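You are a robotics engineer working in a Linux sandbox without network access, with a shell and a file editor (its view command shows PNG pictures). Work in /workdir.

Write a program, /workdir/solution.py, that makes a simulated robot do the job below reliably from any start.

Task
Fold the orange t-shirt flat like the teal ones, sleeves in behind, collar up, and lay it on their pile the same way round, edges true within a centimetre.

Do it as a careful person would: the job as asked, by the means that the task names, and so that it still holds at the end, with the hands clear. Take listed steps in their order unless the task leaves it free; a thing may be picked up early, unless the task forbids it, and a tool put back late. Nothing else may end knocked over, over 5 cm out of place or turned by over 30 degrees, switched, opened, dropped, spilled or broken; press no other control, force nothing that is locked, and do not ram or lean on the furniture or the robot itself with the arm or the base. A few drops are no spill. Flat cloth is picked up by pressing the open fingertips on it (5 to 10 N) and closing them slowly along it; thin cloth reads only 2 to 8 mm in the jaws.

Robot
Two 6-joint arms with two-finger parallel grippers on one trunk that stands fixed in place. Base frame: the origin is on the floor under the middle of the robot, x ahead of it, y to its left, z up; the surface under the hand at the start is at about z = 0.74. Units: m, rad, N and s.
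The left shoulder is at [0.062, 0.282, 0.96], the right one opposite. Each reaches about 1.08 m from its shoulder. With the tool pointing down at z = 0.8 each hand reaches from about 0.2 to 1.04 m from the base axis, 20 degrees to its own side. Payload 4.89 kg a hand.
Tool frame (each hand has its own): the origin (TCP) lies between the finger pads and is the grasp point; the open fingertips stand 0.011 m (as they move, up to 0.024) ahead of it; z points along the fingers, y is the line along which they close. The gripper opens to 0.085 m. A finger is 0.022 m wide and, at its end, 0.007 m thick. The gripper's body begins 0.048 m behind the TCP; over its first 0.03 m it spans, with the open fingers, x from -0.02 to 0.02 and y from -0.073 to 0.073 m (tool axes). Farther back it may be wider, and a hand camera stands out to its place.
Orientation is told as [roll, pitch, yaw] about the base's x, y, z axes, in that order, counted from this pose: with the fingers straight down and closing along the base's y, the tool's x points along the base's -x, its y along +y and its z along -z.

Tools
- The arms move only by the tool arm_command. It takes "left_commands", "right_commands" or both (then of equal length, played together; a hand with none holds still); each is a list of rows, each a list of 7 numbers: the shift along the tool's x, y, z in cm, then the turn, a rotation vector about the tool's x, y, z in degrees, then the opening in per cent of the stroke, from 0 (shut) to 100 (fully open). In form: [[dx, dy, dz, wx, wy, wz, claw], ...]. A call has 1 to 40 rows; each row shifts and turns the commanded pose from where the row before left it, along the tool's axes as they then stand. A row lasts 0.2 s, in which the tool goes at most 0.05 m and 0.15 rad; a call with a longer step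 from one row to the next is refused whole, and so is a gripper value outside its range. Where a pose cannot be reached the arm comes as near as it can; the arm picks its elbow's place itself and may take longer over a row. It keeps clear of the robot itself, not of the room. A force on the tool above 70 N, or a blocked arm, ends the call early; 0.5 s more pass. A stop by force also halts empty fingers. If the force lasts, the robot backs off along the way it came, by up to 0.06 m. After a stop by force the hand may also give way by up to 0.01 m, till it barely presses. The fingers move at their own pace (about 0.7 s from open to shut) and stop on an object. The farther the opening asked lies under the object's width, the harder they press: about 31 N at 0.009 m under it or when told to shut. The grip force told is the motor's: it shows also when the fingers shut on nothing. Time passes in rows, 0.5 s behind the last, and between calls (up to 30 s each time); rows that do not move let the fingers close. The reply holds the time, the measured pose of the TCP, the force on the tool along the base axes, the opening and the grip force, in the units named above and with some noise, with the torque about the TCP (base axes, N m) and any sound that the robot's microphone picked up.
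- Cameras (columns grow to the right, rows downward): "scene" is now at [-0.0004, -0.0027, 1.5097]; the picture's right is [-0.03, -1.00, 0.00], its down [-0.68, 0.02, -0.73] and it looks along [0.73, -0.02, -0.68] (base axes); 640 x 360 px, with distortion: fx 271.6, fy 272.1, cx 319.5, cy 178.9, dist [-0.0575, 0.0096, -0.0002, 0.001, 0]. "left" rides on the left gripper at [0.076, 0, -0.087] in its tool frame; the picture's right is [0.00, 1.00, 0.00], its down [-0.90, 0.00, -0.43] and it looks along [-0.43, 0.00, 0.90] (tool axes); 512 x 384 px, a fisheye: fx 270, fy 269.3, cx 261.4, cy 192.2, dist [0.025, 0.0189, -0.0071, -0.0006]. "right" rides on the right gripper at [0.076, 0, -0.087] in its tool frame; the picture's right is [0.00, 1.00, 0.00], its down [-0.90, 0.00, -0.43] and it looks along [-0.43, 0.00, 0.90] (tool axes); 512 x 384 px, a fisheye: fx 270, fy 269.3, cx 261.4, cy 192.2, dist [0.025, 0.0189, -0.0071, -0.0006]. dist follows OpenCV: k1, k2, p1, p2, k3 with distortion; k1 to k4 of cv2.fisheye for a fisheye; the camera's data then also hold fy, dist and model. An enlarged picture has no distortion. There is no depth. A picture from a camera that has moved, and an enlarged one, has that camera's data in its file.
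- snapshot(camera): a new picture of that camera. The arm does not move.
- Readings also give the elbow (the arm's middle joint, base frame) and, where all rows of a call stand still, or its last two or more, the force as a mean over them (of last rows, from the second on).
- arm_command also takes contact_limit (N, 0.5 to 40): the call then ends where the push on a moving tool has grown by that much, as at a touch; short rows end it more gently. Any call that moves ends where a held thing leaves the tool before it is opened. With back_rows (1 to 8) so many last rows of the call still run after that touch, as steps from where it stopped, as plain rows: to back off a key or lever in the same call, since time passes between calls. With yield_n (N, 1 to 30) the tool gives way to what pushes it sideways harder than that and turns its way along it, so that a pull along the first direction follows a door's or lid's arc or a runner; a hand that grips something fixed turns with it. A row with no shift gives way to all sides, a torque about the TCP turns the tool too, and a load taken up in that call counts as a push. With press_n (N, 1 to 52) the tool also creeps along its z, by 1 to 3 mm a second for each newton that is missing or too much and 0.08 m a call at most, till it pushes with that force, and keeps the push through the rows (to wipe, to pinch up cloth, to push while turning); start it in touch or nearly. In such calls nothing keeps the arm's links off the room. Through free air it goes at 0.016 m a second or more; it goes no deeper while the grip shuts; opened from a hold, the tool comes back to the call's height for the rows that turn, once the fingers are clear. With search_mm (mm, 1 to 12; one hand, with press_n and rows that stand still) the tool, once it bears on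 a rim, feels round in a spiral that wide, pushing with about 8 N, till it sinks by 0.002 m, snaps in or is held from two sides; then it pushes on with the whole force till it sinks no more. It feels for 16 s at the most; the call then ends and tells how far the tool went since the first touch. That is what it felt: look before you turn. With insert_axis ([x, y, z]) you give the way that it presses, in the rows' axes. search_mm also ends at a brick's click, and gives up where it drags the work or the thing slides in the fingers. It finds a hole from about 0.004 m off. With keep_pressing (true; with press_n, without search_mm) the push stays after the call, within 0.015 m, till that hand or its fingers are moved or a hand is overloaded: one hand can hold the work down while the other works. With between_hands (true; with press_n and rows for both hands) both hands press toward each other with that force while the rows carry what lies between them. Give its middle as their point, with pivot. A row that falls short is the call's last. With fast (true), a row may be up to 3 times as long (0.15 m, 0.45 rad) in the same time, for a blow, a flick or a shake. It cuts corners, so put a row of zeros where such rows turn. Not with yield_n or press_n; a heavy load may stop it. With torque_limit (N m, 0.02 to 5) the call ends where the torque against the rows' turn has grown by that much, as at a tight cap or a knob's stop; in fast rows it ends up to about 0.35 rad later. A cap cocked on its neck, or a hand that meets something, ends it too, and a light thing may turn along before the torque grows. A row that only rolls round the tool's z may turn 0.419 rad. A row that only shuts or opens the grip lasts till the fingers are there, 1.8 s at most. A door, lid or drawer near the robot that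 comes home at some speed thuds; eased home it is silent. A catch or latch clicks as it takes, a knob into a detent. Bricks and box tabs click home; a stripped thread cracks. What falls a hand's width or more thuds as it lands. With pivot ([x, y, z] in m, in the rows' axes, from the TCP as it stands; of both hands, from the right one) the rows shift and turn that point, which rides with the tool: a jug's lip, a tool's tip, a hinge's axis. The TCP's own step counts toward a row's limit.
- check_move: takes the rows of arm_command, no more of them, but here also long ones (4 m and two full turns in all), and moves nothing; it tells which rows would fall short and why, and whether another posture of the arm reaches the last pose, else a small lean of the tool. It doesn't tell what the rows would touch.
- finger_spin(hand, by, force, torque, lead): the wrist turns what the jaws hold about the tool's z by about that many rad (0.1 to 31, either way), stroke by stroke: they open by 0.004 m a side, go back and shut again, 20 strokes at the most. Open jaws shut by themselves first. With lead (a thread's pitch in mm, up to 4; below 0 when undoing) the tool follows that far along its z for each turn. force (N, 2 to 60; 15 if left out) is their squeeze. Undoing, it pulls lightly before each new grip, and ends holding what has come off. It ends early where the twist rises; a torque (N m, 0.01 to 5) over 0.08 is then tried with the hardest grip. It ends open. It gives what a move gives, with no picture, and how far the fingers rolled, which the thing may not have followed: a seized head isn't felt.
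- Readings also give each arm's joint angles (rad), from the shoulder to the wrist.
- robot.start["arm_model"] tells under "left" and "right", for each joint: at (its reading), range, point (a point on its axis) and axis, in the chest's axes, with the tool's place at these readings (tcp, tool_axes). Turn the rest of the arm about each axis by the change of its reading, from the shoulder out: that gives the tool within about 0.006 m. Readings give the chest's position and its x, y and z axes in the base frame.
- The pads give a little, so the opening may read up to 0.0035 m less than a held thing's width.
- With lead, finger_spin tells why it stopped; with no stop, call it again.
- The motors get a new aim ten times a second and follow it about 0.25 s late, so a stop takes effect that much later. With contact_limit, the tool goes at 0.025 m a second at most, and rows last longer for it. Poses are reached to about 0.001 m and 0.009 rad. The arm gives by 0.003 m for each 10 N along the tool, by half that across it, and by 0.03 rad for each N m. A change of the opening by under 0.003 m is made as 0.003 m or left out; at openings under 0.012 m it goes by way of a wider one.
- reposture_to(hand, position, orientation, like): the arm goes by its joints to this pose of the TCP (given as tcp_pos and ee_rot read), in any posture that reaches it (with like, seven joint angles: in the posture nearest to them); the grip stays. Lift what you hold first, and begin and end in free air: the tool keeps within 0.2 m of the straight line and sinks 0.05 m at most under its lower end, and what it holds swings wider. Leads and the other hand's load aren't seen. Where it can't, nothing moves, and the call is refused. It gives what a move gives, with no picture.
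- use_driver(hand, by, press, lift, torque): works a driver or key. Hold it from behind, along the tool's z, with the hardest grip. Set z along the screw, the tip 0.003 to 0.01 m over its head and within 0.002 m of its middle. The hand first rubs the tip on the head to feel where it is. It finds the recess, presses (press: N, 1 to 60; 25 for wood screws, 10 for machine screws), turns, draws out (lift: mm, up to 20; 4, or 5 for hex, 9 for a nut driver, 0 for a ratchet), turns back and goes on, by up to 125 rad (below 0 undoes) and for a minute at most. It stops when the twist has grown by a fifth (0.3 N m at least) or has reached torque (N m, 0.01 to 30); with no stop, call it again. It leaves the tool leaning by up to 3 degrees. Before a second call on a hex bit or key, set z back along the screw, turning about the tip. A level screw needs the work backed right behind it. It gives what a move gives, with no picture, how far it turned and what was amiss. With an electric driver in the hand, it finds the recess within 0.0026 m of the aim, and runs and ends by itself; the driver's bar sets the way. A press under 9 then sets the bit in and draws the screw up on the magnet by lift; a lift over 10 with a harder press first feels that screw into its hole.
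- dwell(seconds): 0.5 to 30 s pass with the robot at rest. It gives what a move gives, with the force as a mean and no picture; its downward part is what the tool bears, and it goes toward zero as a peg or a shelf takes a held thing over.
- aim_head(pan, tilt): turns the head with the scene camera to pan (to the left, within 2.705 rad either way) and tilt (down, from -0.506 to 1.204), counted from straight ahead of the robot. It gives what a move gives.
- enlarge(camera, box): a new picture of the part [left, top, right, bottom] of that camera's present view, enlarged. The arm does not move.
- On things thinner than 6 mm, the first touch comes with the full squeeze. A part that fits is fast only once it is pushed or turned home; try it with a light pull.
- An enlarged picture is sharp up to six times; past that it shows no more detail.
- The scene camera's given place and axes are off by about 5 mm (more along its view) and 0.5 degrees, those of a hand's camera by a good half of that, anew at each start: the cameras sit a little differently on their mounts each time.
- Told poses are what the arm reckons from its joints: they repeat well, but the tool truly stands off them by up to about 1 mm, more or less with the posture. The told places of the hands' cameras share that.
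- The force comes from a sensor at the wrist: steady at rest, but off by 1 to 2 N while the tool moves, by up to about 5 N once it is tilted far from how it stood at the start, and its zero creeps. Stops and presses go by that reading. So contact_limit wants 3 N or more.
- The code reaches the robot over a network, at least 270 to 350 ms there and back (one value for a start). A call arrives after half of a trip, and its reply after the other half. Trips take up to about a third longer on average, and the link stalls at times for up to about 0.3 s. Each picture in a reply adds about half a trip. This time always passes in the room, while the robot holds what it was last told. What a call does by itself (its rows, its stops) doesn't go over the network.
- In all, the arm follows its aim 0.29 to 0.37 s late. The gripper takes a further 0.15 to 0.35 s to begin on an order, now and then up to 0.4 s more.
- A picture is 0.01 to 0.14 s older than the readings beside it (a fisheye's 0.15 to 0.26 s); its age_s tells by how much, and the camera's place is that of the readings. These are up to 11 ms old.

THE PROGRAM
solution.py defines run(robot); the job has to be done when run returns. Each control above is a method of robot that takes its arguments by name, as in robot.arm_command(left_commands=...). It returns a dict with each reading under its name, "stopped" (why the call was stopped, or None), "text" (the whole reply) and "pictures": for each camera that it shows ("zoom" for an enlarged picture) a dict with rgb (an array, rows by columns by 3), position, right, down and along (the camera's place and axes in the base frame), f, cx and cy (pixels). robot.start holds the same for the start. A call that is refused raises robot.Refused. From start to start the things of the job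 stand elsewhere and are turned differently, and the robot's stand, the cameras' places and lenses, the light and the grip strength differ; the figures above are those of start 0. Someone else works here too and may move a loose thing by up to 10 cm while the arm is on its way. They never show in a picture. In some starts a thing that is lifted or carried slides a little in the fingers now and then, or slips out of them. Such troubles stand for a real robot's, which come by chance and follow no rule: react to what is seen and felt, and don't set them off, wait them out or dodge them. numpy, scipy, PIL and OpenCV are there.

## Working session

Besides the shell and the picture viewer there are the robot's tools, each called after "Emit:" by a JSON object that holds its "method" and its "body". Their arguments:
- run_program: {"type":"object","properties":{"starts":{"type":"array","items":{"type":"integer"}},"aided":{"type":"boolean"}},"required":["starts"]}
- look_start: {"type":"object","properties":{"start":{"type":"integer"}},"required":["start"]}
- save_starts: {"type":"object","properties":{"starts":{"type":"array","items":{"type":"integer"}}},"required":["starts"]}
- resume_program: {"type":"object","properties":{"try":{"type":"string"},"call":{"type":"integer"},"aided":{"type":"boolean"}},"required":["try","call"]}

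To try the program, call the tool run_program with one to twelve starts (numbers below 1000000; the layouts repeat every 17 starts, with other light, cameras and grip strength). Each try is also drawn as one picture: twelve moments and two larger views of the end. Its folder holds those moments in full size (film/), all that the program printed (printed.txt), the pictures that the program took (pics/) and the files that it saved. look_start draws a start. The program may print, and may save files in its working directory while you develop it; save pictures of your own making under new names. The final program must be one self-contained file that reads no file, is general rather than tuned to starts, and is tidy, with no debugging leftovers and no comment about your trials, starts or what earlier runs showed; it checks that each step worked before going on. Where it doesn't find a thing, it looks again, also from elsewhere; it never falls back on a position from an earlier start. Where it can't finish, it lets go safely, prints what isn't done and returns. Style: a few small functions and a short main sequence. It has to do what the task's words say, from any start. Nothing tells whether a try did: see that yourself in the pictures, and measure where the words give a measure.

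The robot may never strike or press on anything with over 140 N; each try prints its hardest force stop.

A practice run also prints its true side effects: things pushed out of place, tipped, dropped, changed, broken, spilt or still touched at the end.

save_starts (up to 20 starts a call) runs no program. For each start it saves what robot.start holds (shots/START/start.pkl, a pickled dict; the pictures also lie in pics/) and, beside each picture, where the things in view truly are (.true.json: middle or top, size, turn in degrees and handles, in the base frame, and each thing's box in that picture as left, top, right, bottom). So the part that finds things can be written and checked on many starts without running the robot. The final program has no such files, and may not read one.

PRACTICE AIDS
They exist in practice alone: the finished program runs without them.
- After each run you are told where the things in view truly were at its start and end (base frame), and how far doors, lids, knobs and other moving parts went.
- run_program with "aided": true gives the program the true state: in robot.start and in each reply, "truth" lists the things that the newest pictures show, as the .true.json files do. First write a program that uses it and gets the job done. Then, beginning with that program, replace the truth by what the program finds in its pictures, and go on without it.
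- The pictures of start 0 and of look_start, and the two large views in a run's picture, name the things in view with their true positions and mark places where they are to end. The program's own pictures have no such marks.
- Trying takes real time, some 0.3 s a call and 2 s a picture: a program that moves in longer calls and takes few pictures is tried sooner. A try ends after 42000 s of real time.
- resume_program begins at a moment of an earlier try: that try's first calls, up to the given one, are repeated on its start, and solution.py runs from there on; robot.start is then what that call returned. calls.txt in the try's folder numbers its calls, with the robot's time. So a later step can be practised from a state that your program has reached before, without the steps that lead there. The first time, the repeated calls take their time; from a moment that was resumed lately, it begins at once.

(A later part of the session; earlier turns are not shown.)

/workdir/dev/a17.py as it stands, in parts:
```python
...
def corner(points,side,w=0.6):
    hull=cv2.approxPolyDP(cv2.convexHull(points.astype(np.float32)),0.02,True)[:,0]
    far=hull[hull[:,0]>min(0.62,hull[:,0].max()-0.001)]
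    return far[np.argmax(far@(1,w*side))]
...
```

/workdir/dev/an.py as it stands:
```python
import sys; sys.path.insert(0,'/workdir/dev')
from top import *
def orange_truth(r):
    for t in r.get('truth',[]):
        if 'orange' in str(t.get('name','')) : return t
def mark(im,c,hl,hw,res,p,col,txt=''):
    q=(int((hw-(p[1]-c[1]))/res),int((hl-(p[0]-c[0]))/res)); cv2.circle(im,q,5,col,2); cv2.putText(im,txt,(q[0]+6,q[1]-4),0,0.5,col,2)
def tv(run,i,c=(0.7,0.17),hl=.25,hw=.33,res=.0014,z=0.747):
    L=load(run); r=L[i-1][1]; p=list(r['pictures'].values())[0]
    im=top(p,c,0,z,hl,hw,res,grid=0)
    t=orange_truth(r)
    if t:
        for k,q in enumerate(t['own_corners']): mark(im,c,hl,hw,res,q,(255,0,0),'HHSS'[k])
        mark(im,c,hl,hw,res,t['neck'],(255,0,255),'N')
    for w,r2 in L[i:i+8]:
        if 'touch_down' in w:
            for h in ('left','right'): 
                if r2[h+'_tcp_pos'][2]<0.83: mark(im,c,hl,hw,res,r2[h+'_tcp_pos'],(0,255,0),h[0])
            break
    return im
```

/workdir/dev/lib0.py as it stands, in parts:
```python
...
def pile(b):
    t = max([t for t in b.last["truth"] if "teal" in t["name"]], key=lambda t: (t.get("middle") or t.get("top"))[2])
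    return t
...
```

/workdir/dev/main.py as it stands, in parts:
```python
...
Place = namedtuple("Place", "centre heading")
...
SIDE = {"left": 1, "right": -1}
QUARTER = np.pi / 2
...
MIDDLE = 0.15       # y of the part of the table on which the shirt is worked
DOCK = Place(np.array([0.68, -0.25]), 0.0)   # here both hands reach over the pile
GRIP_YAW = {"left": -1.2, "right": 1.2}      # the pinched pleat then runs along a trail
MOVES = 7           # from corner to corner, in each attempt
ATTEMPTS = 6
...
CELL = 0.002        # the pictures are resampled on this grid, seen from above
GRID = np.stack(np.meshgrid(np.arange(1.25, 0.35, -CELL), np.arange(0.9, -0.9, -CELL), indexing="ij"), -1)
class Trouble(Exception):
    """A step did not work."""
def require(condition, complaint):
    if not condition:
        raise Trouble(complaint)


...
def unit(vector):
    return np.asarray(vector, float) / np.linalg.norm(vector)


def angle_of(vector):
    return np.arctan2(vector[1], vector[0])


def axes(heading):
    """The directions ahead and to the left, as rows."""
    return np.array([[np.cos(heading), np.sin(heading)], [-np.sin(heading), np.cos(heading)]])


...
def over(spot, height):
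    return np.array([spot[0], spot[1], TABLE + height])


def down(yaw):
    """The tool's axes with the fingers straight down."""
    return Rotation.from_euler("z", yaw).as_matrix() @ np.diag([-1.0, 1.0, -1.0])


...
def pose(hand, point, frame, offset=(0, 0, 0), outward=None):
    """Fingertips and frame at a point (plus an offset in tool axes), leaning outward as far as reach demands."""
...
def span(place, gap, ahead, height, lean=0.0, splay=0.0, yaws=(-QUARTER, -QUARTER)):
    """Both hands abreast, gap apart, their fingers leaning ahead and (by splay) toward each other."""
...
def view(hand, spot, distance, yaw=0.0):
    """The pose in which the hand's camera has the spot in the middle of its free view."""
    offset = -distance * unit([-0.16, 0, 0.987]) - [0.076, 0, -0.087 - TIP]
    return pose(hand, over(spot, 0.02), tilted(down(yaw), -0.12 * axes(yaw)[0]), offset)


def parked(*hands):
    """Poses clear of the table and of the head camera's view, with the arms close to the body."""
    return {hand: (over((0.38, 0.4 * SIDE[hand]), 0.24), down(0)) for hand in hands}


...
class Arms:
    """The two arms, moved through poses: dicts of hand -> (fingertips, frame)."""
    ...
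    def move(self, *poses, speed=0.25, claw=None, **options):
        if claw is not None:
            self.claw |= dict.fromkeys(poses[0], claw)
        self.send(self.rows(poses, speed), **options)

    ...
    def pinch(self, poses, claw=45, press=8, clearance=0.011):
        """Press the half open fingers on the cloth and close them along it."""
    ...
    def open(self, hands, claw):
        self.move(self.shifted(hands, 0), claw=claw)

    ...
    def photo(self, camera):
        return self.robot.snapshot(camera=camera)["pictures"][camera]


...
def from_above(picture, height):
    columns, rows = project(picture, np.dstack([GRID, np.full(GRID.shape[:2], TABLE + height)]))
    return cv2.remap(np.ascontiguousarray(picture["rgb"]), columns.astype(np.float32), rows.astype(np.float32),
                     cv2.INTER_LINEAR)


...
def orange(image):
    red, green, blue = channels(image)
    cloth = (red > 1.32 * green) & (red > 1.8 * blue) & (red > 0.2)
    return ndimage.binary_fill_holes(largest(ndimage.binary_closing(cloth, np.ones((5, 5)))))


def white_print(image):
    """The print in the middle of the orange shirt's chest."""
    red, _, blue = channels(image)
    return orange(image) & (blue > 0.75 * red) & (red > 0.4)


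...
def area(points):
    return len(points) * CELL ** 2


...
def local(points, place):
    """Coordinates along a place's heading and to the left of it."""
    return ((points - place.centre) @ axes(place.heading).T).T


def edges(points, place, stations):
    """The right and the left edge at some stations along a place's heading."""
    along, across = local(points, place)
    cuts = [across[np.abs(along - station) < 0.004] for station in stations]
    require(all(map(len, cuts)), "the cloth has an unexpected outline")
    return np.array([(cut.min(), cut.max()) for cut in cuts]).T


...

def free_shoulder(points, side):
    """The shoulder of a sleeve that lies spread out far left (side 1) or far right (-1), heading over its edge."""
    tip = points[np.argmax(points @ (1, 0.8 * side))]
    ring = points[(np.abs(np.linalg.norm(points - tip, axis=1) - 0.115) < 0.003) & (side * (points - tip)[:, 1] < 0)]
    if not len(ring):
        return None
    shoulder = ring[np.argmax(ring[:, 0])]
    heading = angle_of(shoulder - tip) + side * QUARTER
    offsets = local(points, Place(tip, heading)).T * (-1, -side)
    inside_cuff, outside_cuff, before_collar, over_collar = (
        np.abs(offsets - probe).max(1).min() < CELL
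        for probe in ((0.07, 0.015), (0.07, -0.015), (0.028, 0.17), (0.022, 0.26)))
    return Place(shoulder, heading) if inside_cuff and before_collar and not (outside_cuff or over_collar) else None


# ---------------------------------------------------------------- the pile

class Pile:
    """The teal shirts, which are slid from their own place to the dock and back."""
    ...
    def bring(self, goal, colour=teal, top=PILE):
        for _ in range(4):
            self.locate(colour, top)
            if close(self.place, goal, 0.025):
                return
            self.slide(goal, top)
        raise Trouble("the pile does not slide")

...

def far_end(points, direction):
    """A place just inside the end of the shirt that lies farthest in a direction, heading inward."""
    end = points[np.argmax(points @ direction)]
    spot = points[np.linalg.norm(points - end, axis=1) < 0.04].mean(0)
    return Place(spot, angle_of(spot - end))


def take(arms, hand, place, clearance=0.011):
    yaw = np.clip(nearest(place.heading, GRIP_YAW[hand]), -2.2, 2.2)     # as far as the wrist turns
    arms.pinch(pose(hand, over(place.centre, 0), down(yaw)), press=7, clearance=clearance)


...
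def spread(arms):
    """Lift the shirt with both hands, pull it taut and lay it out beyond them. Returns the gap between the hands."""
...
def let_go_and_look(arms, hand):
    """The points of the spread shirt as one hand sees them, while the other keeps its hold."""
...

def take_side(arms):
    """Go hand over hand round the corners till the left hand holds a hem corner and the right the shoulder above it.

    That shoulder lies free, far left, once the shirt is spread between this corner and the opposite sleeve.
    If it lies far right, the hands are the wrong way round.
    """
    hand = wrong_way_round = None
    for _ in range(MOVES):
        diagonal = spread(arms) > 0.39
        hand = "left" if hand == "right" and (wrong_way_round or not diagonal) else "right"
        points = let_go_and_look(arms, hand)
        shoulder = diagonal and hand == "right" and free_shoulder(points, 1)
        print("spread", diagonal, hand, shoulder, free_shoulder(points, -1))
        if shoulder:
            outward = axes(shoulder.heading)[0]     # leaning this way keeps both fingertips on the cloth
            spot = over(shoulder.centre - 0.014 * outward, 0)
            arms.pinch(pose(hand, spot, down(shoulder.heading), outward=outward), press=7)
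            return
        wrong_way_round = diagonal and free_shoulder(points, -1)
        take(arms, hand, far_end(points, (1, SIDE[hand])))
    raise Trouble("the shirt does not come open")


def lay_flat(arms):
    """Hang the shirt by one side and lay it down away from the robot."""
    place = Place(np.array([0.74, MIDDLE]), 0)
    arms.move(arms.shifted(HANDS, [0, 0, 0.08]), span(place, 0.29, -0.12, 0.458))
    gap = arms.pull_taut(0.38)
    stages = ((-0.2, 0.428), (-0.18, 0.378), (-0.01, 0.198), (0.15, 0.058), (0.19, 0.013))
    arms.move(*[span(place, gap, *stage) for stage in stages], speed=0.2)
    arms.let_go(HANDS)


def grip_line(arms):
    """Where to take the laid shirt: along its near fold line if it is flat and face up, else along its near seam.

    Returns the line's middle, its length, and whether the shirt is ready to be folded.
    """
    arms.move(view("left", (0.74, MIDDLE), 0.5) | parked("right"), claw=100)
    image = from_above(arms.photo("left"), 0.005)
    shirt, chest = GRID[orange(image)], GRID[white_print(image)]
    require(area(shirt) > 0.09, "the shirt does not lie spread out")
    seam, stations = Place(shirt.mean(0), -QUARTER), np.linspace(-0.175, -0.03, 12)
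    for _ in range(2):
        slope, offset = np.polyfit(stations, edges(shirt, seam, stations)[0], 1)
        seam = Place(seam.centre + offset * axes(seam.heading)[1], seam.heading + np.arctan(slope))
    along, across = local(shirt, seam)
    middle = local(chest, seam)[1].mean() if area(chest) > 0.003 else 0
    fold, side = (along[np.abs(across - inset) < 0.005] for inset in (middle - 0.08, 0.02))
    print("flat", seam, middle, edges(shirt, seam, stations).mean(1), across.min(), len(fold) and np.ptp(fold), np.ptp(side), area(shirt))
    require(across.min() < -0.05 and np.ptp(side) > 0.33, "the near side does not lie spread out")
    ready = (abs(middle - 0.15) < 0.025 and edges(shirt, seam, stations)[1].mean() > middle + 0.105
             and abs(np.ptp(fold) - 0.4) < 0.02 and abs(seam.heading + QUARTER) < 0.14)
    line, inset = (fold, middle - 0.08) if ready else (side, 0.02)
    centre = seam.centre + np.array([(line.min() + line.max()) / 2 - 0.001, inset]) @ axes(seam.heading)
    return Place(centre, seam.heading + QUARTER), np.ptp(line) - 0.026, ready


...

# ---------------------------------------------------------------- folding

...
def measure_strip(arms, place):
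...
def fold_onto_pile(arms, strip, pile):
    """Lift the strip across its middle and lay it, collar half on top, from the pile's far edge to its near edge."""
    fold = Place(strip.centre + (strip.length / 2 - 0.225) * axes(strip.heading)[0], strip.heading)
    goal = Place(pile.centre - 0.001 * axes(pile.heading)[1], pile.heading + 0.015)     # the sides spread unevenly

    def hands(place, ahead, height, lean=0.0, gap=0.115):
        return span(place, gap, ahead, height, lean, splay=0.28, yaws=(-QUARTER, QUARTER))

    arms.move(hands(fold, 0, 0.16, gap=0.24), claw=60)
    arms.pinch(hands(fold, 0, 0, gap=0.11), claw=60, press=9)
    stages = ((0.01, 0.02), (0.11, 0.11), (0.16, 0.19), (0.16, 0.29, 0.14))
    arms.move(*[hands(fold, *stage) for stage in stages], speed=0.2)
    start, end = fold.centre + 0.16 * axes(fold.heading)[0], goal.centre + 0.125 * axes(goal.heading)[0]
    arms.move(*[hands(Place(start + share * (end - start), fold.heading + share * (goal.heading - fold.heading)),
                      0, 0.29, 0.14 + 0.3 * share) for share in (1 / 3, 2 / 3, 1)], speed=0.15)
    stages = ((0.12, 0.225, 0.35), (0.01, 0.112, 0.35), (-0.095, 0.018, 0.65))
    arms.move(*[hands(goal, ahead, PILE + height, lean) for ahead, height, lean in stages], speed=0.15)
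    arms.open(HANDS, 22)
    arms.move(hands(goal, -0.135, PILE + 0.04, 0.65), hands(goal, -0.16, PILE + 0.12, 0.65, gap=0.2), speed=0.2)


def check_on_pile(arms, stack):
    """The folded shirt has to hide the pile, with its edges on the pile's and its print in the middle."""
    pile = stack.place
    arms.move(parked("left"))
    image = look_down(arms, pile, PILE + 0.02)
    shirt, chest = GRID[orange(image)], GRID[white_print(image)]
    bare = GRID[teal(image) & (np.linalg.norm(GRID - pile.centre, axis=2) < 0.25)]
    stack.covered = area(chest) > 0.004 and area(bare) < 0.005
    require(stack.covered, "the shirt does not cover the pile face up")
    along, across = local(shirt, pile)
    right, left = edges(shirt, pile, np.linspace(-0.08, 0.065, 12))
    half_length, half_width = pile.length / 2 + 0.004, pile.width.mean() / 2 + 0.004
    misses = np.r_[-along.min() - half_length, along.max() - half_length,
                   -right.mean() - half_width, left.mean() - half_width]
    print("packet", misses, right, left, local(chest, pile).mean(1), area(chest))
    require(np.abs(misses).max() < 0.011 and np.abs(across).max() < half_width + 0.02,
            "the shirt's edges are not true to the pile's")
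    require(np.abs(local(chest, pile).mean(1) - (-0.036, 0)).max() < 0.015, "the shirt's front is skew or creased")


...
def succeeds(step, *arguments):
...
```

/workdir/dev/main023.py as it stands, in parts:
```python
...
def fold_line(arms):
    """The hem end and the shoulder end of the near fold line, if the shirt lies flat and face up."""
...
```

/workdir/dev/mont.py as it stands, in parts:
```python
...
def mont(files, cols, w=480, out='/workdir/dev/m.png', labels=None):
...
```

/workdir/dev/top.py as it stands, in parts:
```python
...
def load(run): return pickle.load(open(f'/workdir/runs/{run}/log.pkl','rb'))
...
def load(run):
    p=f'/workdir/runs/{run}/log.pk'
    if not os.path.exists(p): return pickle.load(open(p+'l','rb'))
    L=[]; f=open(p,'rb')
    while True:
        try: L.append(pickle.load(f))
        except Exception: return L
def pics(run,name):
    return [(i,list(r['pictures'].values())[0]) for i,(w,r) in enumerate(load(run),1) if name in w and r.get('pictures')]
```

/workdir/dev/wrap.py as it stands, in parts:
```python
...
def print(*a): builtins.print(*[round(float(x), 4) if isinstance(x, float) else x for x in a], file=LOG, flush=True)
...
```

View /workdir/dev/m.png

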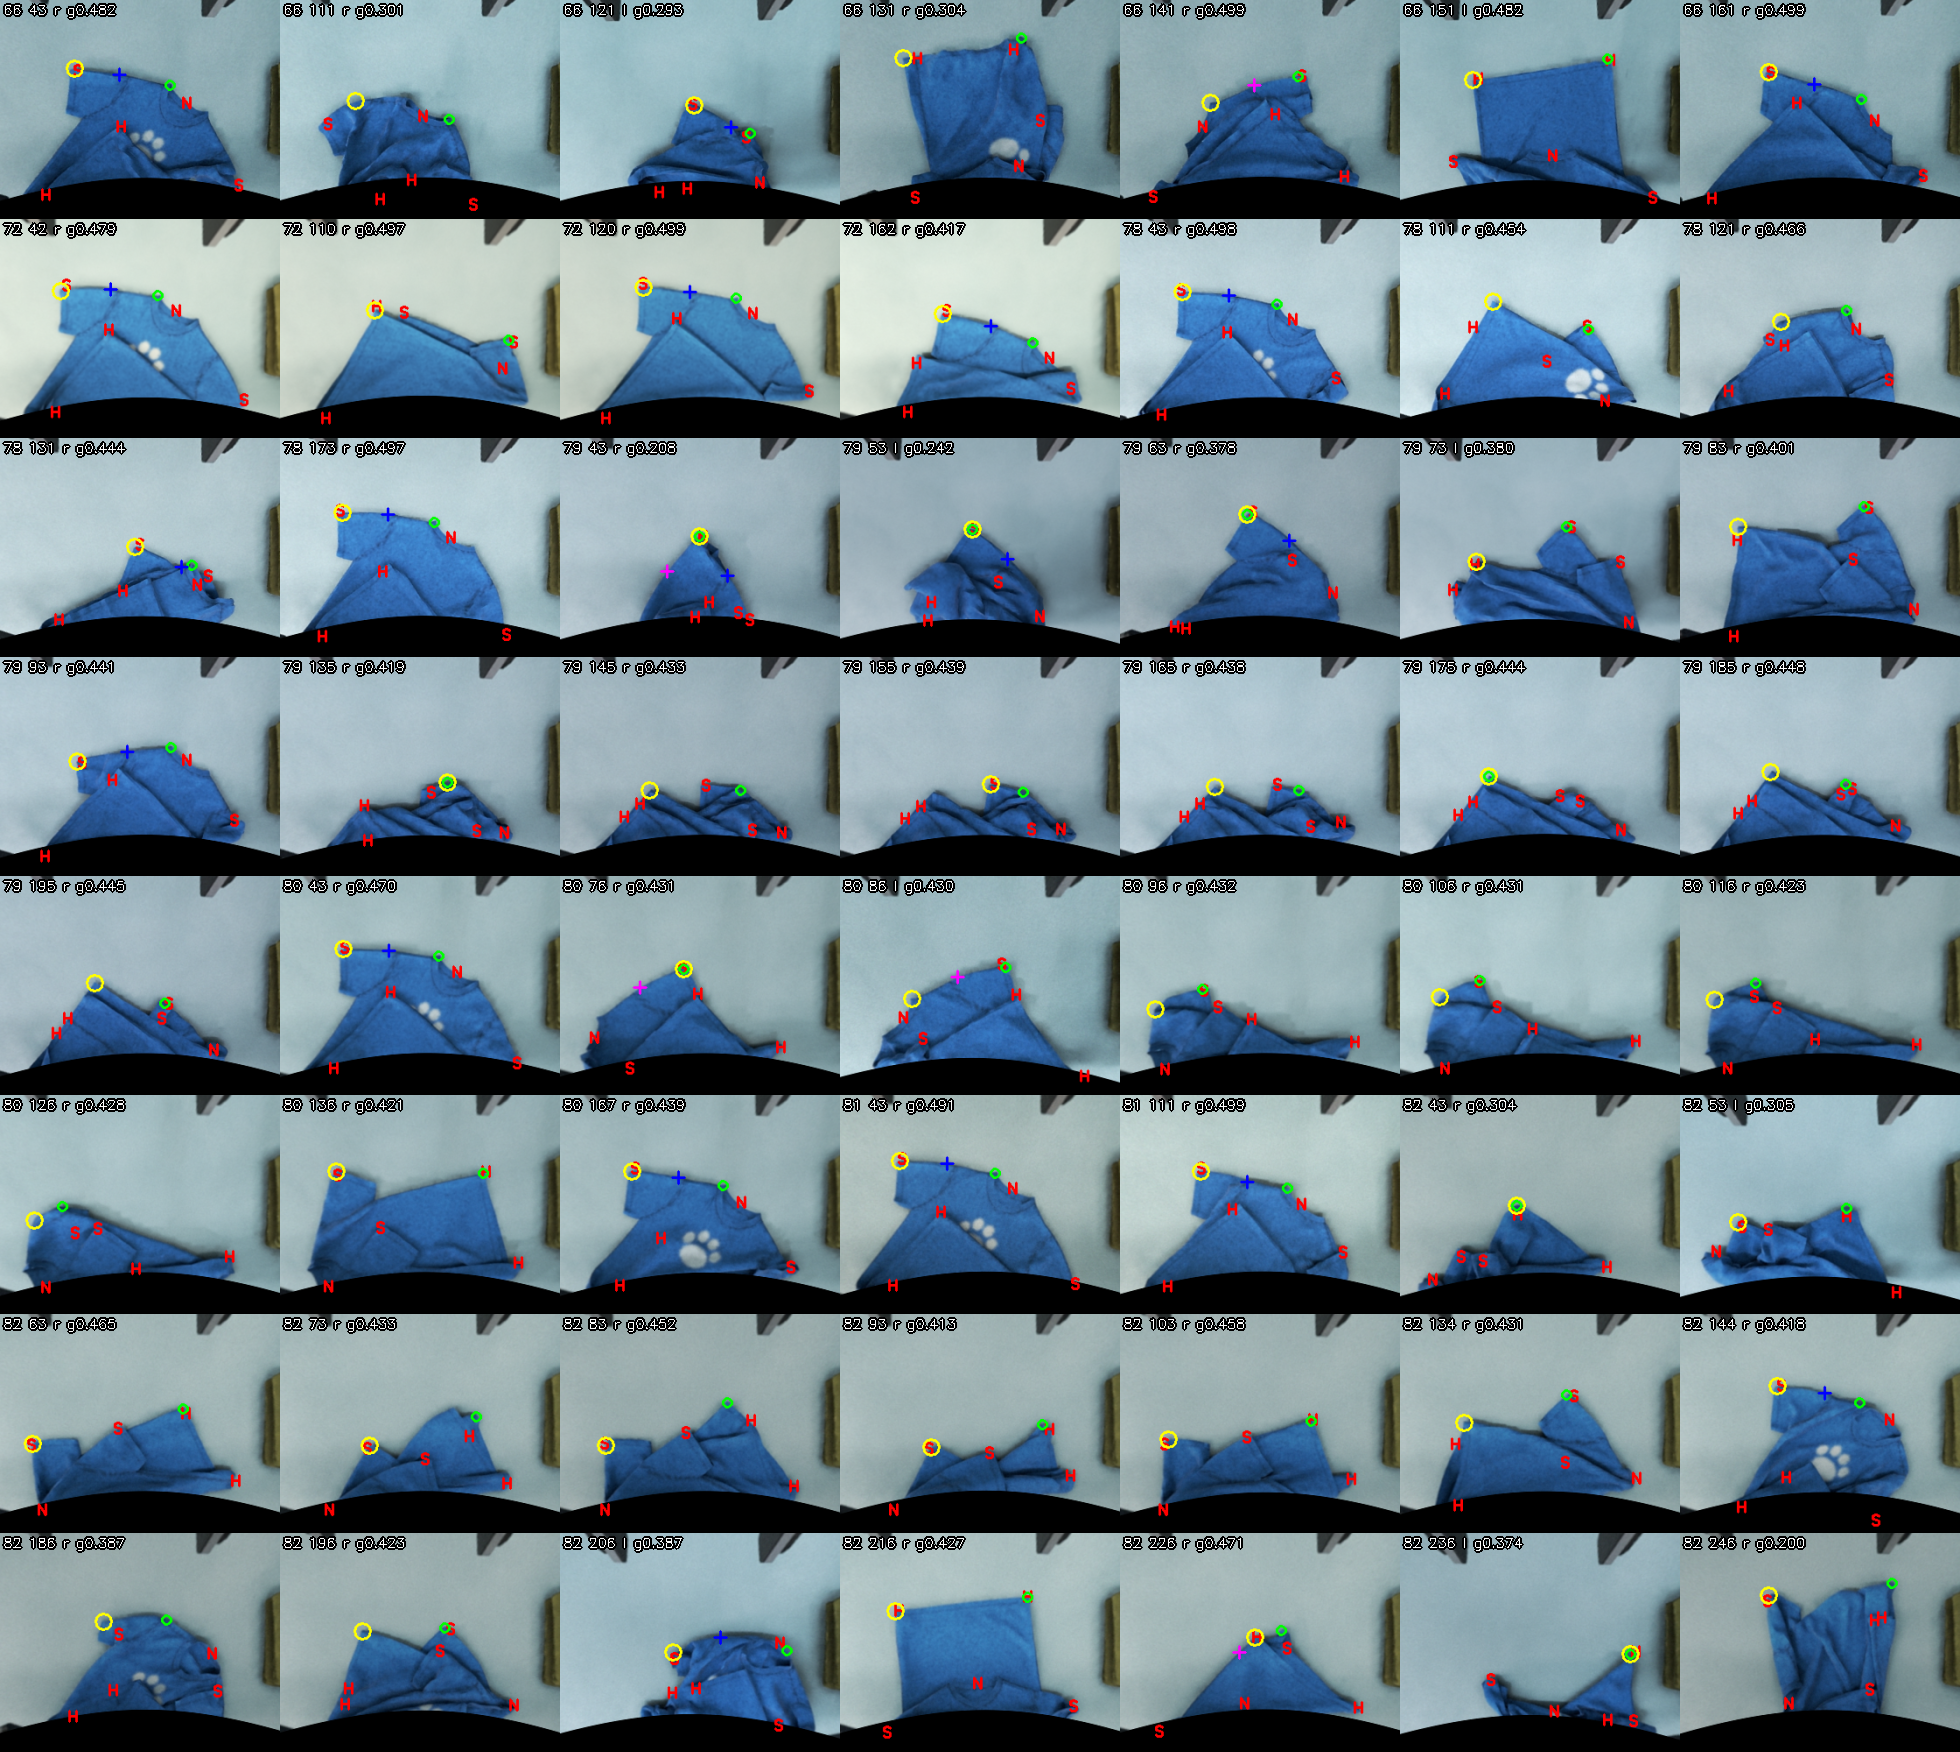

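```bash
cd /workdir; cp dev/main.py dev/main025.py; python3 - <<'E'
s=open('dev/main.py').read()
def rep(a,b,n=1):
    global s
    assert s.count(a)==n,(a,s.count(a))
    s=s.replace(a,b)
def between(a,b,new):
    global s
    i=s.index(a); j=s.index(b,i); s=s[:i]+new+s[j:]
rep('MOVES = 7 ','MOVES = 8 ')
between('def free_shoulder(','# ---------------------------------------------------------------- the pile','''def inside(points, corner):
    """A place to pinch just inside a corner of the shirt, heading inward."""
    spot = points[np.linalg.norm(points - corner, axis=1) < 0.04].mean(0)
    return Place(spot, angle_of(spot - corner))


def far_end(points, direction):
    return inside(points, points[np.argmax(points @ direction)])


def far_corner(points, side):
    """Of the sharp corners beyond the hands, the one farthest left (side 1) or right (-1)."""
    hull = cv2.approxPolyDP(cv2.convexHull(points.astype(np.float32)), 0.015, True)[:, 0]
    corners = np.array([corner for before, corner, after in zip(np.roll(hull, 1, 0), hull, np.roll(hull, -1, 0))
                        if corner[0] > 0.62 and unit(before - corner) @ unit(after - corner) > -0.65])
    return inside(points, corners[np.argmax(side * corners[:, 1])]) if len(corners) else far_end(points, (1, 0))


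def free_shoulder(points, side, ahead=0.0):
    """A place just inside the shoulder of a sleeve that lies spread out ahead, on the left (side 1) or right (-1)."""
    forward, left = axes(ahead)
    tip = points[np.argmax(points @ (forward + 0.8 * side * left))]
    ring = points[(np.abs(np.linalg.norm(points - tip, axis=1) - 0.115) < 0.003) & (side * (points - tip) @ left < 0)]
    if not len(ring):
        return None
    shoulder = ring[np.argmax(ring @ forward)]
    outward = angle_of(shoulder - tip) + side * QUARTER
    offsets = local(points, Place(tip, outward)).T * (-1, -side)
    inside_cuff, outside_cuff, before_collar, over_collar = (
        np.abs(offsets - probe).max(1).min() < CELL
        for probe in ((0.07, 0.015), (0.07, -0.015), (0.028, 0.17), (0.022, 0.26)))
    found = inside_cuff and before_collar and not (outside_cuff or over_collar)
    return Place(shoulder - 0.014 * axes(outward)[0], outward) if found else None


''')
between('def far_end(points, direction):\n    """A place just inside the end','def take(arms','')
between('def take_side(','def lay_flat(','''def take_side(arms):
    """Go hand over hand round the corners till the left hand holds a hem corner and the right the shoulder above it.

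    That shoulder lies free, far left, once the shirt is spread between this corner and the opposite sleeve.
    The right hand looks for it. If that leads nowhere, or the sleeve lies far right, the left hand changes its hold.
    """
    right_moves = 0
    for _ in range(MOVES):
        diagonal = spread(arms) > 0.425
        hand = "right" if right_moves < (2 if diagonal else 1) else "left"
        points = let_go_and_look(arms, hand)
        shoulder = hand == "right" and diagonal and free_shoulder(points, 1)
        print("spread", diagonal, hand, shoulder, free_shoulder(points, -1))
        if shoulder and shoulder.centre[0] > 0.714:     # nearer, the other hem corner would be pinched with it
            outward = axes(shoulder.heading)[0]         # leaning this way keeps both fingertips on the cloth
            arms.pinch(pose(hand, over(shoulder.centre, 0), down(shoulder.heading), outward=outward), press=7)
            return
        right_moves = 0 if hand == "left" else right_moves + (2 if free_shoulder(points, -1) else 1)
        take(arms, hand, far_corner(points, SIDE[hand]))
    raise Trouble("the shirt does not come open")


''')
between('def grip_line(','# ---------------------------------------------------------------- folding','''def fold_line(shirt, chest):
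    """The two ends of the shirt's near fold line, or None unless it lies flat, straight and face up."""
    seam, stations = Place(shirt.mean(0), -QUARTER), np.linspace(-0.175, -0.03, 12)
    for _ in range(2):
        slope, offset = np.polyfit(stations, edges(shirt, seam, stations)[0], 1)
        seam = Place(seam.centre + offset * axes(seam.heading)[1], seam.heading + np.arctan(slope))
    along, across = local(shirt, seam)
    middle = local(chest, seam)[1].mean() if area(chest) > 0.003 else 0
    fold = along[np.abs(across - (middle - 0.08)) < 0.005]
    print("flat", seam, middle, edges(shirt, seam, stations).mean(1), across.min(), len(fold) and np.ptp(fold), area(shirt))
    if (abs(middle - 0.15) < 0.025 and edges(shirt, seam, stations)[1].mean() > middle + 0.105 and across.min() < -0.05
            and abs(np.ptp(fold) - 0.4) < 0.02 and abs(seam.heading + QUARTER) < 0.14):
        return seam.centre + [[fold.min() + 0.012, middle - 0.08], [fold.max() - 0.014, middle - 0.08]] @ axes(seam.heading)
    return None


def near_side(shirt):
    """The laid shirt's near hem corner and near shoulder."""
    hem, shoulder = far_end(shirt, (-1, 1)), free_shoulder(shirt, -1, ahead=-2.2)
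    require(shoulder and np.linalg.norm(hem.centre - shoulder.centre) > 0.25, "the near side does not lie spread out")
    return hem.centre, shoulder.centre


def pinch_line(arms, left, right):
    line, gap = Place((left + right) / 2, angle_of(left - right) - QUARTER), np.linalg.norm(left - right)
    arms.pinch(span(line, gap, 0, 0), press=9)
    return line, gap


def take_fold_line(arms):
    """Lay the shirt down till it lies flat, face up, collar to the right, and pinch its near fold line."""
    for _ in range(5):
        lay_flat(arms)
        arms.move(view("left", (0.74, MIDDLE), 0.5) | parked("right"), claw=100)
        image = from_above(arms.photo("left"), 0.005)
        shirt = GRID[orange(image)]
        require(area(shirt) > 0.09, "the shirt does not lie spread out")
        ends = fold_line(shirt, GRID[white_print(image)])
        if ends is not None:
            return pinch_line(arms, *ends)
        pinch_line(arms, *near_side(shirt))     # each further lay turns the shirt over and smooths it
    raise Trouble("the shirt does not come to lie flat and face up")


''')
rep('gap=0.115','gap=0.13'); rep('gap=0.11)','gap=0.125)')
rep('goal = Place(pile.centre - 0.001 * axes(pile.heading)[1], pile.heading + 0.015)','goal = Place(pile.centre, pile.heading + 0.015)')
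rep('''def check_on_pile(''','''def push_edges_in(arms, pile):
    """Square the shirt's shoulders, which spread while it hangs, between the fingers of both hands."""
    def hands(gap, height):
        return span(pile, gap, 0.045, height, yaws=(-QUARTER, QUARTER))

    arms.move(hands(0.3, 0.18), hands(0.29, 0.025), claw=65)
    arms.move(hands(pile.width.mean() + 0.024, 0.025), speed=0.06)
    arms.move(hands(0.26, 0.025), hands(0.3, 0.18), speed=0.15)


def check_on_pile(''')
open('dev/main.py','w').write(s)
E
cat > dev/a18.py <<'E'
import sys,glob; sys.path.insert(0,'/workdir/dev')
from an import *
import main as S
S.print=lambda *a:None
ims=[];labs=[]
px=lambda q:(int((0.9-q[1])/.002)-225,int((1.25-q[0])/.002)-130)
for R in sys.argv[1:]:
  for d in sorted(glob.glob(f'/workdir/runs/{R}_start*')):
    run=os.path.basename(d); L=load(run)
    for j,fp in pics(run,'grip_line'):
        im=S.from_above(fp,0.005); sh=S.GRID[S.orange(im)]; ch=S.GRID[S.white_print(im)]; v=cv2.cvtColor(im[130:380,225:545],cv2.COLOR_RGB2BGR); lab=''
        try:
            S.require(S.area(sh)>0.09,'area'); e=S.fold_line(sh,ch)
            if e is not None:
                lab='ready'
                if 'pinch' in L[j+1][0]: lab+=' d%.0f'%(1e3*np.abs(e-np.array([L[j+1][1][h+'_tcp_pos'][:2] for h in S.HANDS])).max())
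                for q in e: cv2.circle(v,px(q),6,(255,0,0),2)
            for q in S.near_side(sh): cv2.circle(v,px(q),6,(0,255,0),2)
        except S.Trouble as t: lab+=' '+str(t)[:12]
        ims.append(v); labs.append(f'{run[9:]} {j} {lab}')
mont(ims,8,240,labels=labs); print(len(ims))
E
python3 dev/a18.py 025 024
```

```text
61
```

View /workdir/dev/m.png

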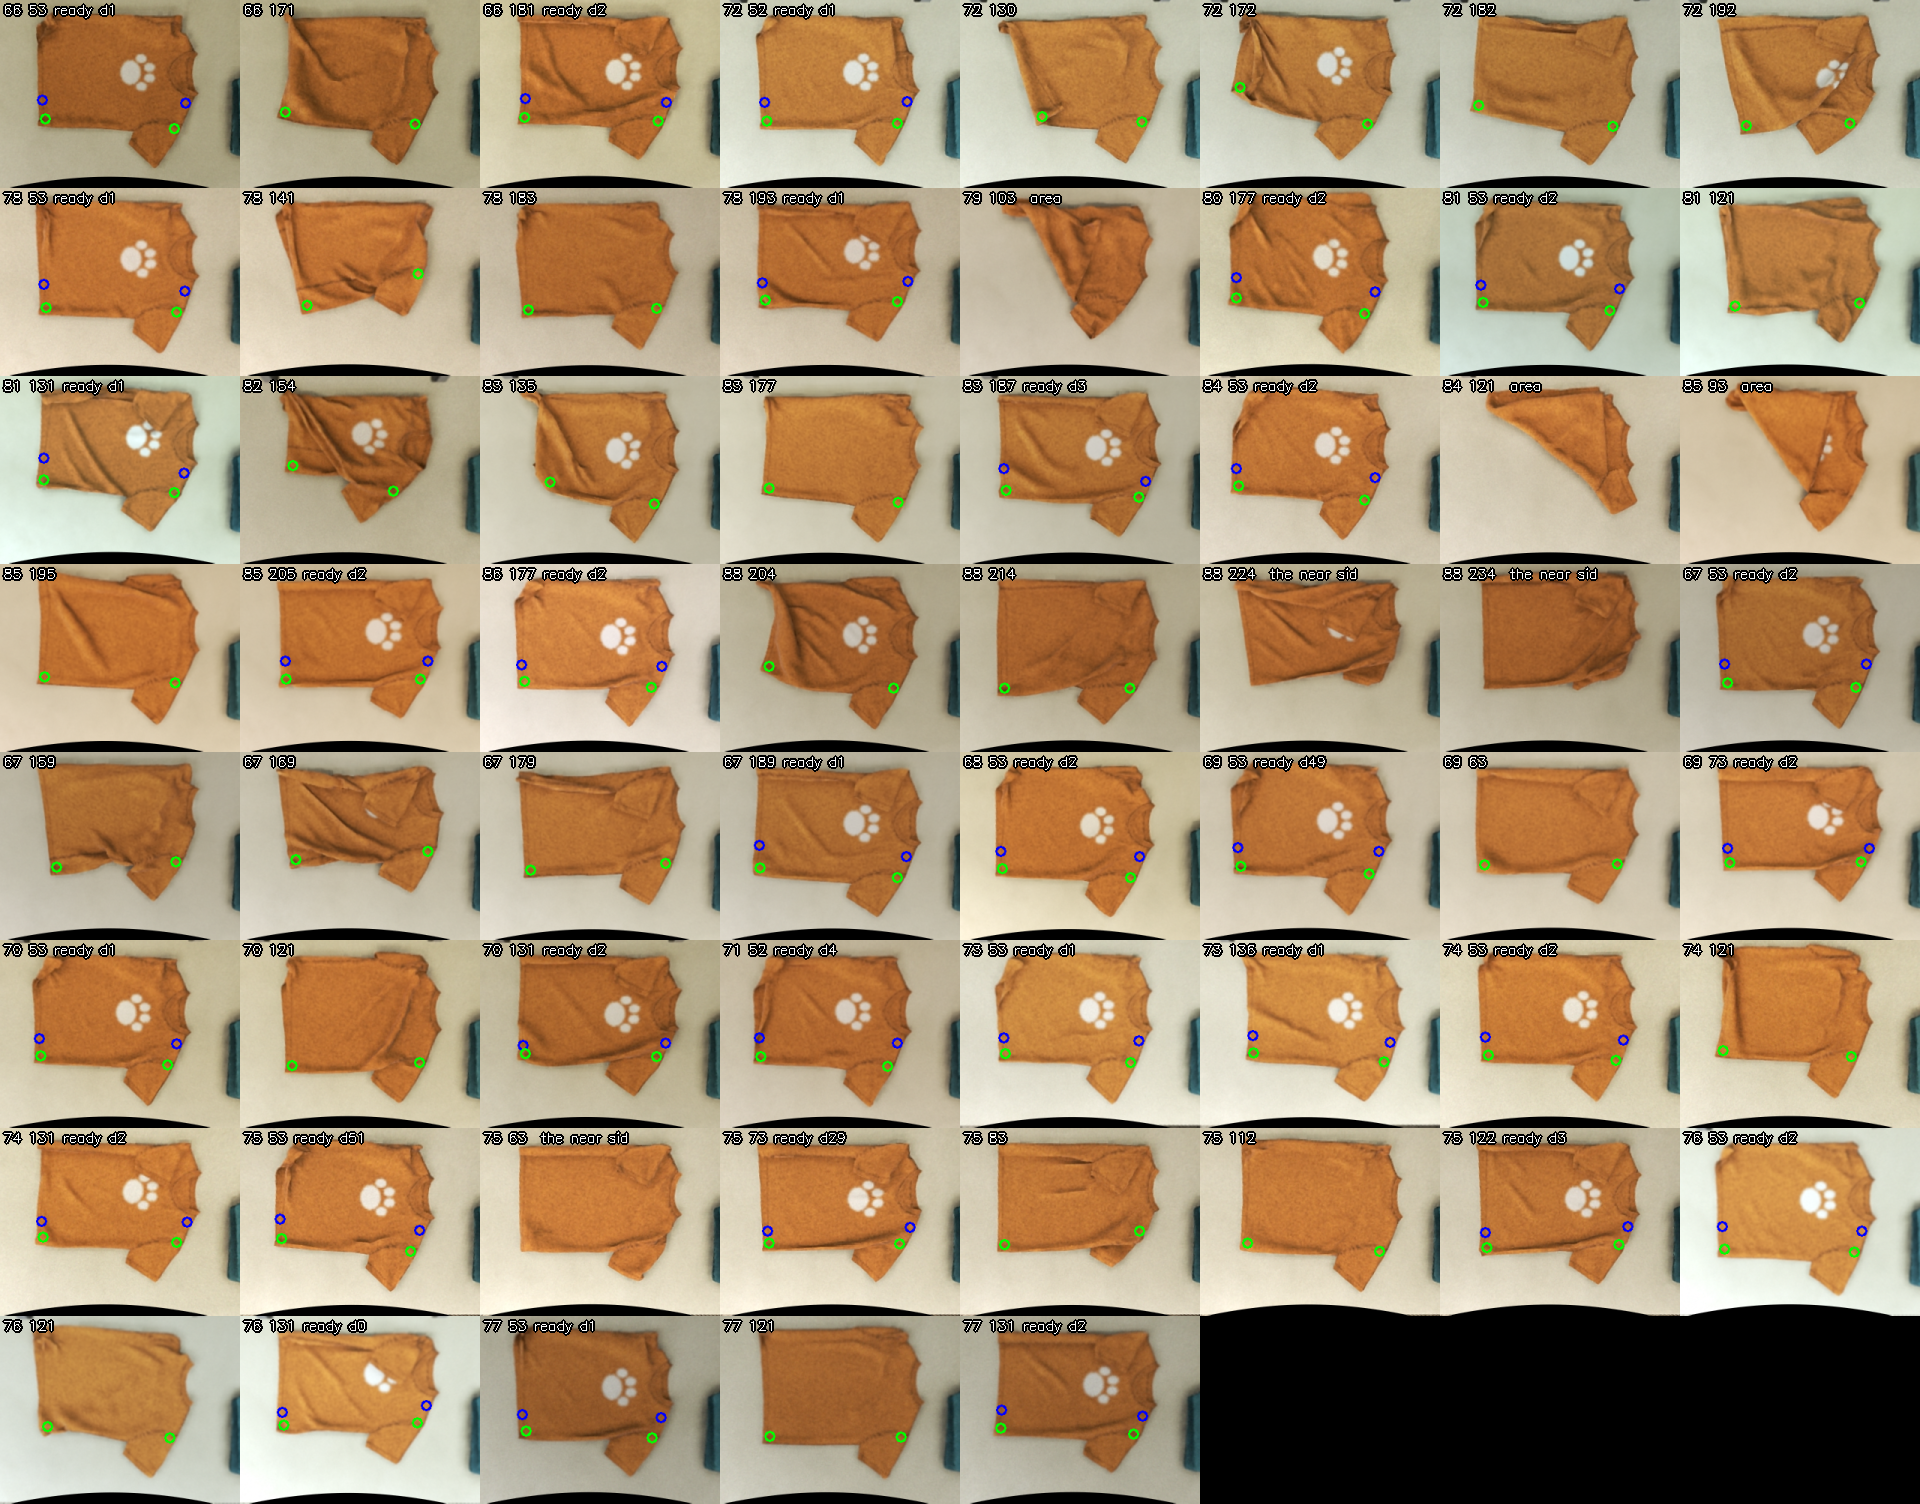

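```bash
cd /workdir; cat > dev/exp.py <<'E'


def run(robot):
    arms = Arms(robot); pile = Pile(arms); pile.home = pile.place = DOCK
    strip = measure_strip(arms, Place(np.array([0.705, MIDDLE + 0.04]), -np.pi / 4))
    pile.bring(DOCK)
    fold_onto_pile(arms, strip, pile.place)
    succeeds(check_on_pile, arms, pile)
    push_edges_in(arms, pile.place)
    succeeds(check_on_pile, arms, pile)
    def hands(gap, height):
        return span(pile.place, gap, 0.045, height, yaws=(-QUARTER, QUARTER))
    arms.move(hands(0.3, 0.18), hands(0.28, 0.045), claw=40)
    arms.move(hands(pile.place.width.mean() + 0.0, 0.045), speed=0.06)
    arms.move(hands(0.26, 0.045), hands(0.3, 0.18), speed=0.15)
    succeeds(check_on_pile, arms, pile)
E
cp dev/var.py dev/var025.py; echo 'def variant(): pass' > dev/var.py; cat dev/main.py dev/exp.py dev/wrap.py dev/var.py > solution.py; PILE=0.68,-0.25 TH=0 python3 dev/dry.py; cut -c1-220 /tmp/log.txt | tail -22
```

```text
/tmp
[14] arm_ run/fold_onto_pile w0 t=33.6 l:[0.4949, -0.1454, 0.9196][0.669, -0.222, -1.713] F[0.4, 0.0, 0.0] 18.7 r:[0.5012, -0.3581, 0.9196][-0.669, -0.222, 1.773] F[0.3, 1.2, -0.4] 18.7 
[15] arm_ succeeds/check_on_pile w0 t=37.1 l:[0.38, 0.4, 1.005][0.0, 0.0, 0.0] F[0.4, 0.0, 0.0] 18.7 
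[16] arm_ check_on_pile/look_down w0 t=39.2 r:[0.6706, -0.197, 1.0462][0.0, 0.12, 1.586] F[0.3, 1.2, -0.4] 85.0 
[17] snap check_on_pile/look_down w0 t=None 
packet [-0.012 -0.002  0.01   0.004] [-0.086 -0.086 -0.091 -0.093 -0.095 -0.097 -0.099 -0.104 -0.106 -0.106 -0.11  -0.114] [0.09  0.09  0.089 0.089 0.089 0.091 0.093 0.094 0.096 0.096 0.098 0.1  ] [-0.033  0.008] 0.0045
check_on_pile: the shirt's edges are not true to the pile's
[18] arm_ run/push_edges_in w0 t=43.5 l:[0.7142, -0.1009, 0.79][0.0, 0.0, -1.556] F[0.4, 0.0, 0.0] 55.2 r:[0.7185, -0.3909, 0.79][0.0, 0.0, 1.586] F[0.3, 1.2, -0.4] 55.2 
[19] arm_ run/push_edges_in w0 t=45.4 l:[0.7149, -0.1491, 0.79][0.0, 0.0, -1.556] F[0.4, 0.0, 0.0] 55.2 r:[0.7178, -0.3428, 0.79][0.0, 0.0, 1.586] F[0.3, 1.2, -0.4] 55.2 
[20] arm_ run/push_edges_in w0 t=47.9 l:[0.7141, -0.0959, 0.945][0.0, 0.0, -1.556] F[0.4, 0.0, 0.0] 55.2 r:[0.7186, -0.3959, 0.945][0.0, 0.0, 1.586] F[0.3, 1.2, -0.4] 55.2 
[21] arm_ succeeds/check_on_pile w0 t=51.4 l:[0.38, 0.4, 1.005][0.0, 0.0, -0.0] F[0.4, 0.0, 0.0] 55.2 
[22] arm_ check_on_pile/look_down w0 t=53.2 r:[0.6706, -0.197, 1.0462][0.0, 0.12, 1.586] F[0.3, 1.2, -0.4] 85.0 
[23] snap check_on_pile/look_down w0 t=None 
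packet [-0.012 -0.002  0.01   0.004] [-0.086 -0.086 -0.091 -0.093 -0.095 -0.097 -0.099 -0.104 -0.106 -0.106 -0.11  -0.114] [0.09  0.09  0.089 0.089 0.089 0.091 0.093 0.094 0.096 0.096 0.098 0.1  ] [-0.033  0.008] 0.0045
check_on_pile: the shirt's edges are not true to the pile's
[24] arm_ run/run w1 t=57.3 l:[0.7143, -0.1059, 0.81][0.0, 0.0, -1.556] F[0.4, 0.0, 0.0] 34.0 r:[0.7184, -0.3859, 0.81][0.0, 0.0, 1.586] F[0.3, 1.2, -0.4] 34.0 
[25] arm_ run/run w1 t=59.1 l:[0.7151, -0.1611, 0.81][0.0, 0.0, -1.556] F[0.4, 0.0, 0.0] 34.0 r:[0.7176, -0.3308, 0.81][0.0, 0.0, 1.586] F[0.3, 1.2, -0.4] 34.0 
[26] arm_ run/run w1 t=61.4 l:[0.7141, -0.0959, 0.945][0.0, 0.0, -1.556] F[0.4, 0.0, 0.0] 34.0 r:[0.7186, -0.3959, 0.945][0.0, 0.0, 1.586] F[0.3, 1.2, -0.4] 34.0 
[27] arm_ succeeds/check_on_pile w1 t=64.8 l:[0.38, 0.4, 1.005][0.0, 0.0, -0.0] F[0.4, 0.0, 0.0] 34.0 
[28] arm_ check_on_pile/look_down w1 t=66.6 r:[0.6706, -0.197, 1.0462][0.0, 0.12, 1.586] F[0.3, 1.2, -0.4] 85.0 
[29] snap check_on_pile/look_down w1 t=None 
packet [-0.012 -0.002  0.01   0.004] [-0.086 -0.086 -0.091 -0.093 -0.095 -0.097 -0.099 -0.104 -0.106 -0.106 -0.11  -0.114] [0.09  0.09  0.089 0.089 0.089 0.091 0.093 0.094 0.096 0.096 0.098 0.1  ] [-0.033  0.008] 0.0045
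check_on_pile: the shirt's edges are not true to the pile's
```

Emit:
{"method": "resume_program", "body": {"try": "025_start66", "call": 63, "aided": true}}

```text
start 66: the program ran to its end; ended at 264 s after 29 calls; force stops 0; side effects: teal tees was pushed out of place; picture: runs/026_start66/film.png
truly, at the start (base frame, m): orange t-shirt middle [0.82, 0.064, 0.766], its own corners (two of the hem, then the upper outer ends) [[0.835, 0.052, 0.741], [0.822, 0.118, 0.741], [0.814, 0.159, 0.745], [0.858, -0.027, 0.741]], the middle of its top edge [0.859, 0.173, 0.741], 24% lying open; folded teal t-shirt middle [0.831, -0.273, 0.771], turned -82.0 degrees; folded teal t-shirt middle [0.831, -0.265, 0.75], turned -85.0 degrees
truly, at the end (base frame, m): orange t-shirt middle [0.672, -0.246, 0.796], its own corners (two of the hem, then the upper outer ends) [[0.746, -0.201, 0.794], [0.746, -0.314, 0.786], [0.735, -0.227, 0.786], [0.708, -0.262, 0.799]], the middle of its top edge [0.783, -0.248, 0.783], 29% lying open; folded teal t-shirt middle [0.683, -0.249, 0.771], turned -90.0 degrees; folded teal t-shirt middle [0.683, -0.249, 0.75], turned -93.0 degrees
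/workdir/runs/026_start66
```

```bash
cd /workdir; python3 dev/a6.py 026; grep -v '^\[' runs/026_start66/log.txt | cut -c1-260; grep 'push_edges\|run/run\|check_on_pile/look' runs/026_start66/log.txt | cut -c1-230
```

```text
66  17          [-112.  117.] L [ 85.  89. 100. 100.] R [ -83.  -95. -106. -102.] hem [66. 51.] [ 73. -81.] N [107.  -4.]
66  23          [-114.  109.] L [ 97.  99. 104. 100.] R [-79. -87. -94. -90.] hem [63. 55.] [ 64. -71.] N [100.  -1.]
66  29          [-114.  109.] L [ 97.  99. 100.  96.] R [-79. -87. -86. -86.] hem [63. 49.] [ 63. -64.] N [100.   2.]
3
strip [ 0.064 -0.004] 0.005 (array([0.697, 0.183]), np.float64(-0.7898189911606418), np.float64(0.430537920782426)) [0.174 0.177 0.177 0.174 0.174 0.173 0.173 0.173 0.17  0.17  0.171 0.17  0.171 0.171 0.17 ]
pile (array([ 0.683, -0.25 ]), np.float64(-0.007289026882873797), np.float64(0.21444603835243525))
packet [0.    0.006 0.008 0.003] [-0.087 -0.089 -0.091 -0.095 -0.095 -0.096 -0.1   -0.104 -0.106 -0.112 -0.11  -0.106] [0.085 0.087 0.089 0.089 0.09  0.092 0.096 0.098 0.1   0.102 0.102 0.102] [-0.035 -0.003] 0.005
check_on_pile: the shirt's edges are not true to the pile's
packet [ 0.002 -0.003 -0.001  0.01 ] [-0.081 -0.083 -0.085 -0.087 -0.087 -0.088 -0.088 -0.092 -0.098 -0.102 -0.1   -0.094] [0.097 0.097 0.097 0.099 0.1   0.102 0.102 0.102 0.104 0.106 0.106 0.104] [-0.041  0.006] 0.005
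packet [ 0.002 -0.002 -0.005  0.007] [-0.081 -0.081 -0.085 -0.087 -0.087 -0.088 -0.086 -0.086 -0.086 -0.09  -0.09  -0.086] [0.097 0.097 0.097 0.099 0.1   0.1   0.1   0.1   0.098 0.1   0.098 0.096] [-0.041  0.006] 0.0049
[16] arm_ check_on_pile/look_down w913 t=230.0 r:[0.6837, -0.1999, 1.0476][-0.002, 0.119, 1.569] F[0.8, 0.5, -0.5] 84.9 
[17] snap check_on_pile/look_down w916 t=None 
[18] arm_ run/push_edges_in w935 t=236.2 l:[0.7304, -0.1044, 0.791][0.002, -0.005, -1.576] F[0.1, 0.2, -0.4] 56.1 r:[0.7262, -0.3962, 0.7893][0.002, 0.003, 1.564] F[0.2, 0.2, 0.7] 54.9 
[19] arm_ run/push_edges_in w972 t=238.1 l:[0.7305, -0.1467, 0.7896][0.003, 0.014, -1.564] F[0.9, 10.8, 1.7] 56.1 r:[0.7266, -0.3518, 0.7902][0.0, 0.011, 1.56] F[-2.3, -10.4, 1.1] 55.2 
[20] arm_ run/push_edges_in w1018 t=240.5 l:[0.729, -0.1026, 0.9439][-0.009, -0.011, -1.592] F[-0.5, 0.0, -0.7] 56.1 r:[0.7275, -0.3981, 0.9443][0.0, -0.01, 1.567] F[0.1, 0.5, 0.1] 54.9 
[22] arm_ check_on_pile/look_down w1037 t=247.2 r:[0.6829, -0.2002, 1.0458][-0.009, 0.117, 1.566] F[0.5, 0.5, 0.0] 84.9 
[23] snap check_on_pile/look_down w1040 t=None 
[24] arm_ run/run w1062 t=253.2 l:[0.7306, -0.1094, 0.8106][0.002, 0.002, -1.574] F[-0.7, -0.3, 0.1] 33.9 r:[0.7253, -0.3908, 0.8106][0.005, 0.0, 1.562] F[0.4, 1.0, 0.3] 33.6 
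[25] arm_ run/run w1098 t=255.3 l:[0.7279, -0.1632, 0.8096][0.0, -0.002, -1.581] F[-0.5, -0.1, -0.9] 33.9 r:[0.7266, -0.3363, 0.81][-0.002, 0.0, 1.562] F[0.2, 0.1, 0.0] 33.6 
[26] arm_ run/run w1149 t=257.7 l:[0.7292, -0.0998, 0.9448][0.0, -0.002, -1.581] F[0.0, -0.5, -1.1] 33.9 r:[0.7277, -0.4005, 0.9444][0.002, -0.002, 1.562] F[-0.1, 0.6, -0.3] 33.6 
[28] arm_ check_on_pile/look_down w1173 t=263.5 r:[0.6829, -0.2006, 1.0457][-0.005, 0.12, 1.56] F[-0.7, 1.1, 0.2] 85.2 
[29] snap check_on_pile/look_down w1176 t=None 
```

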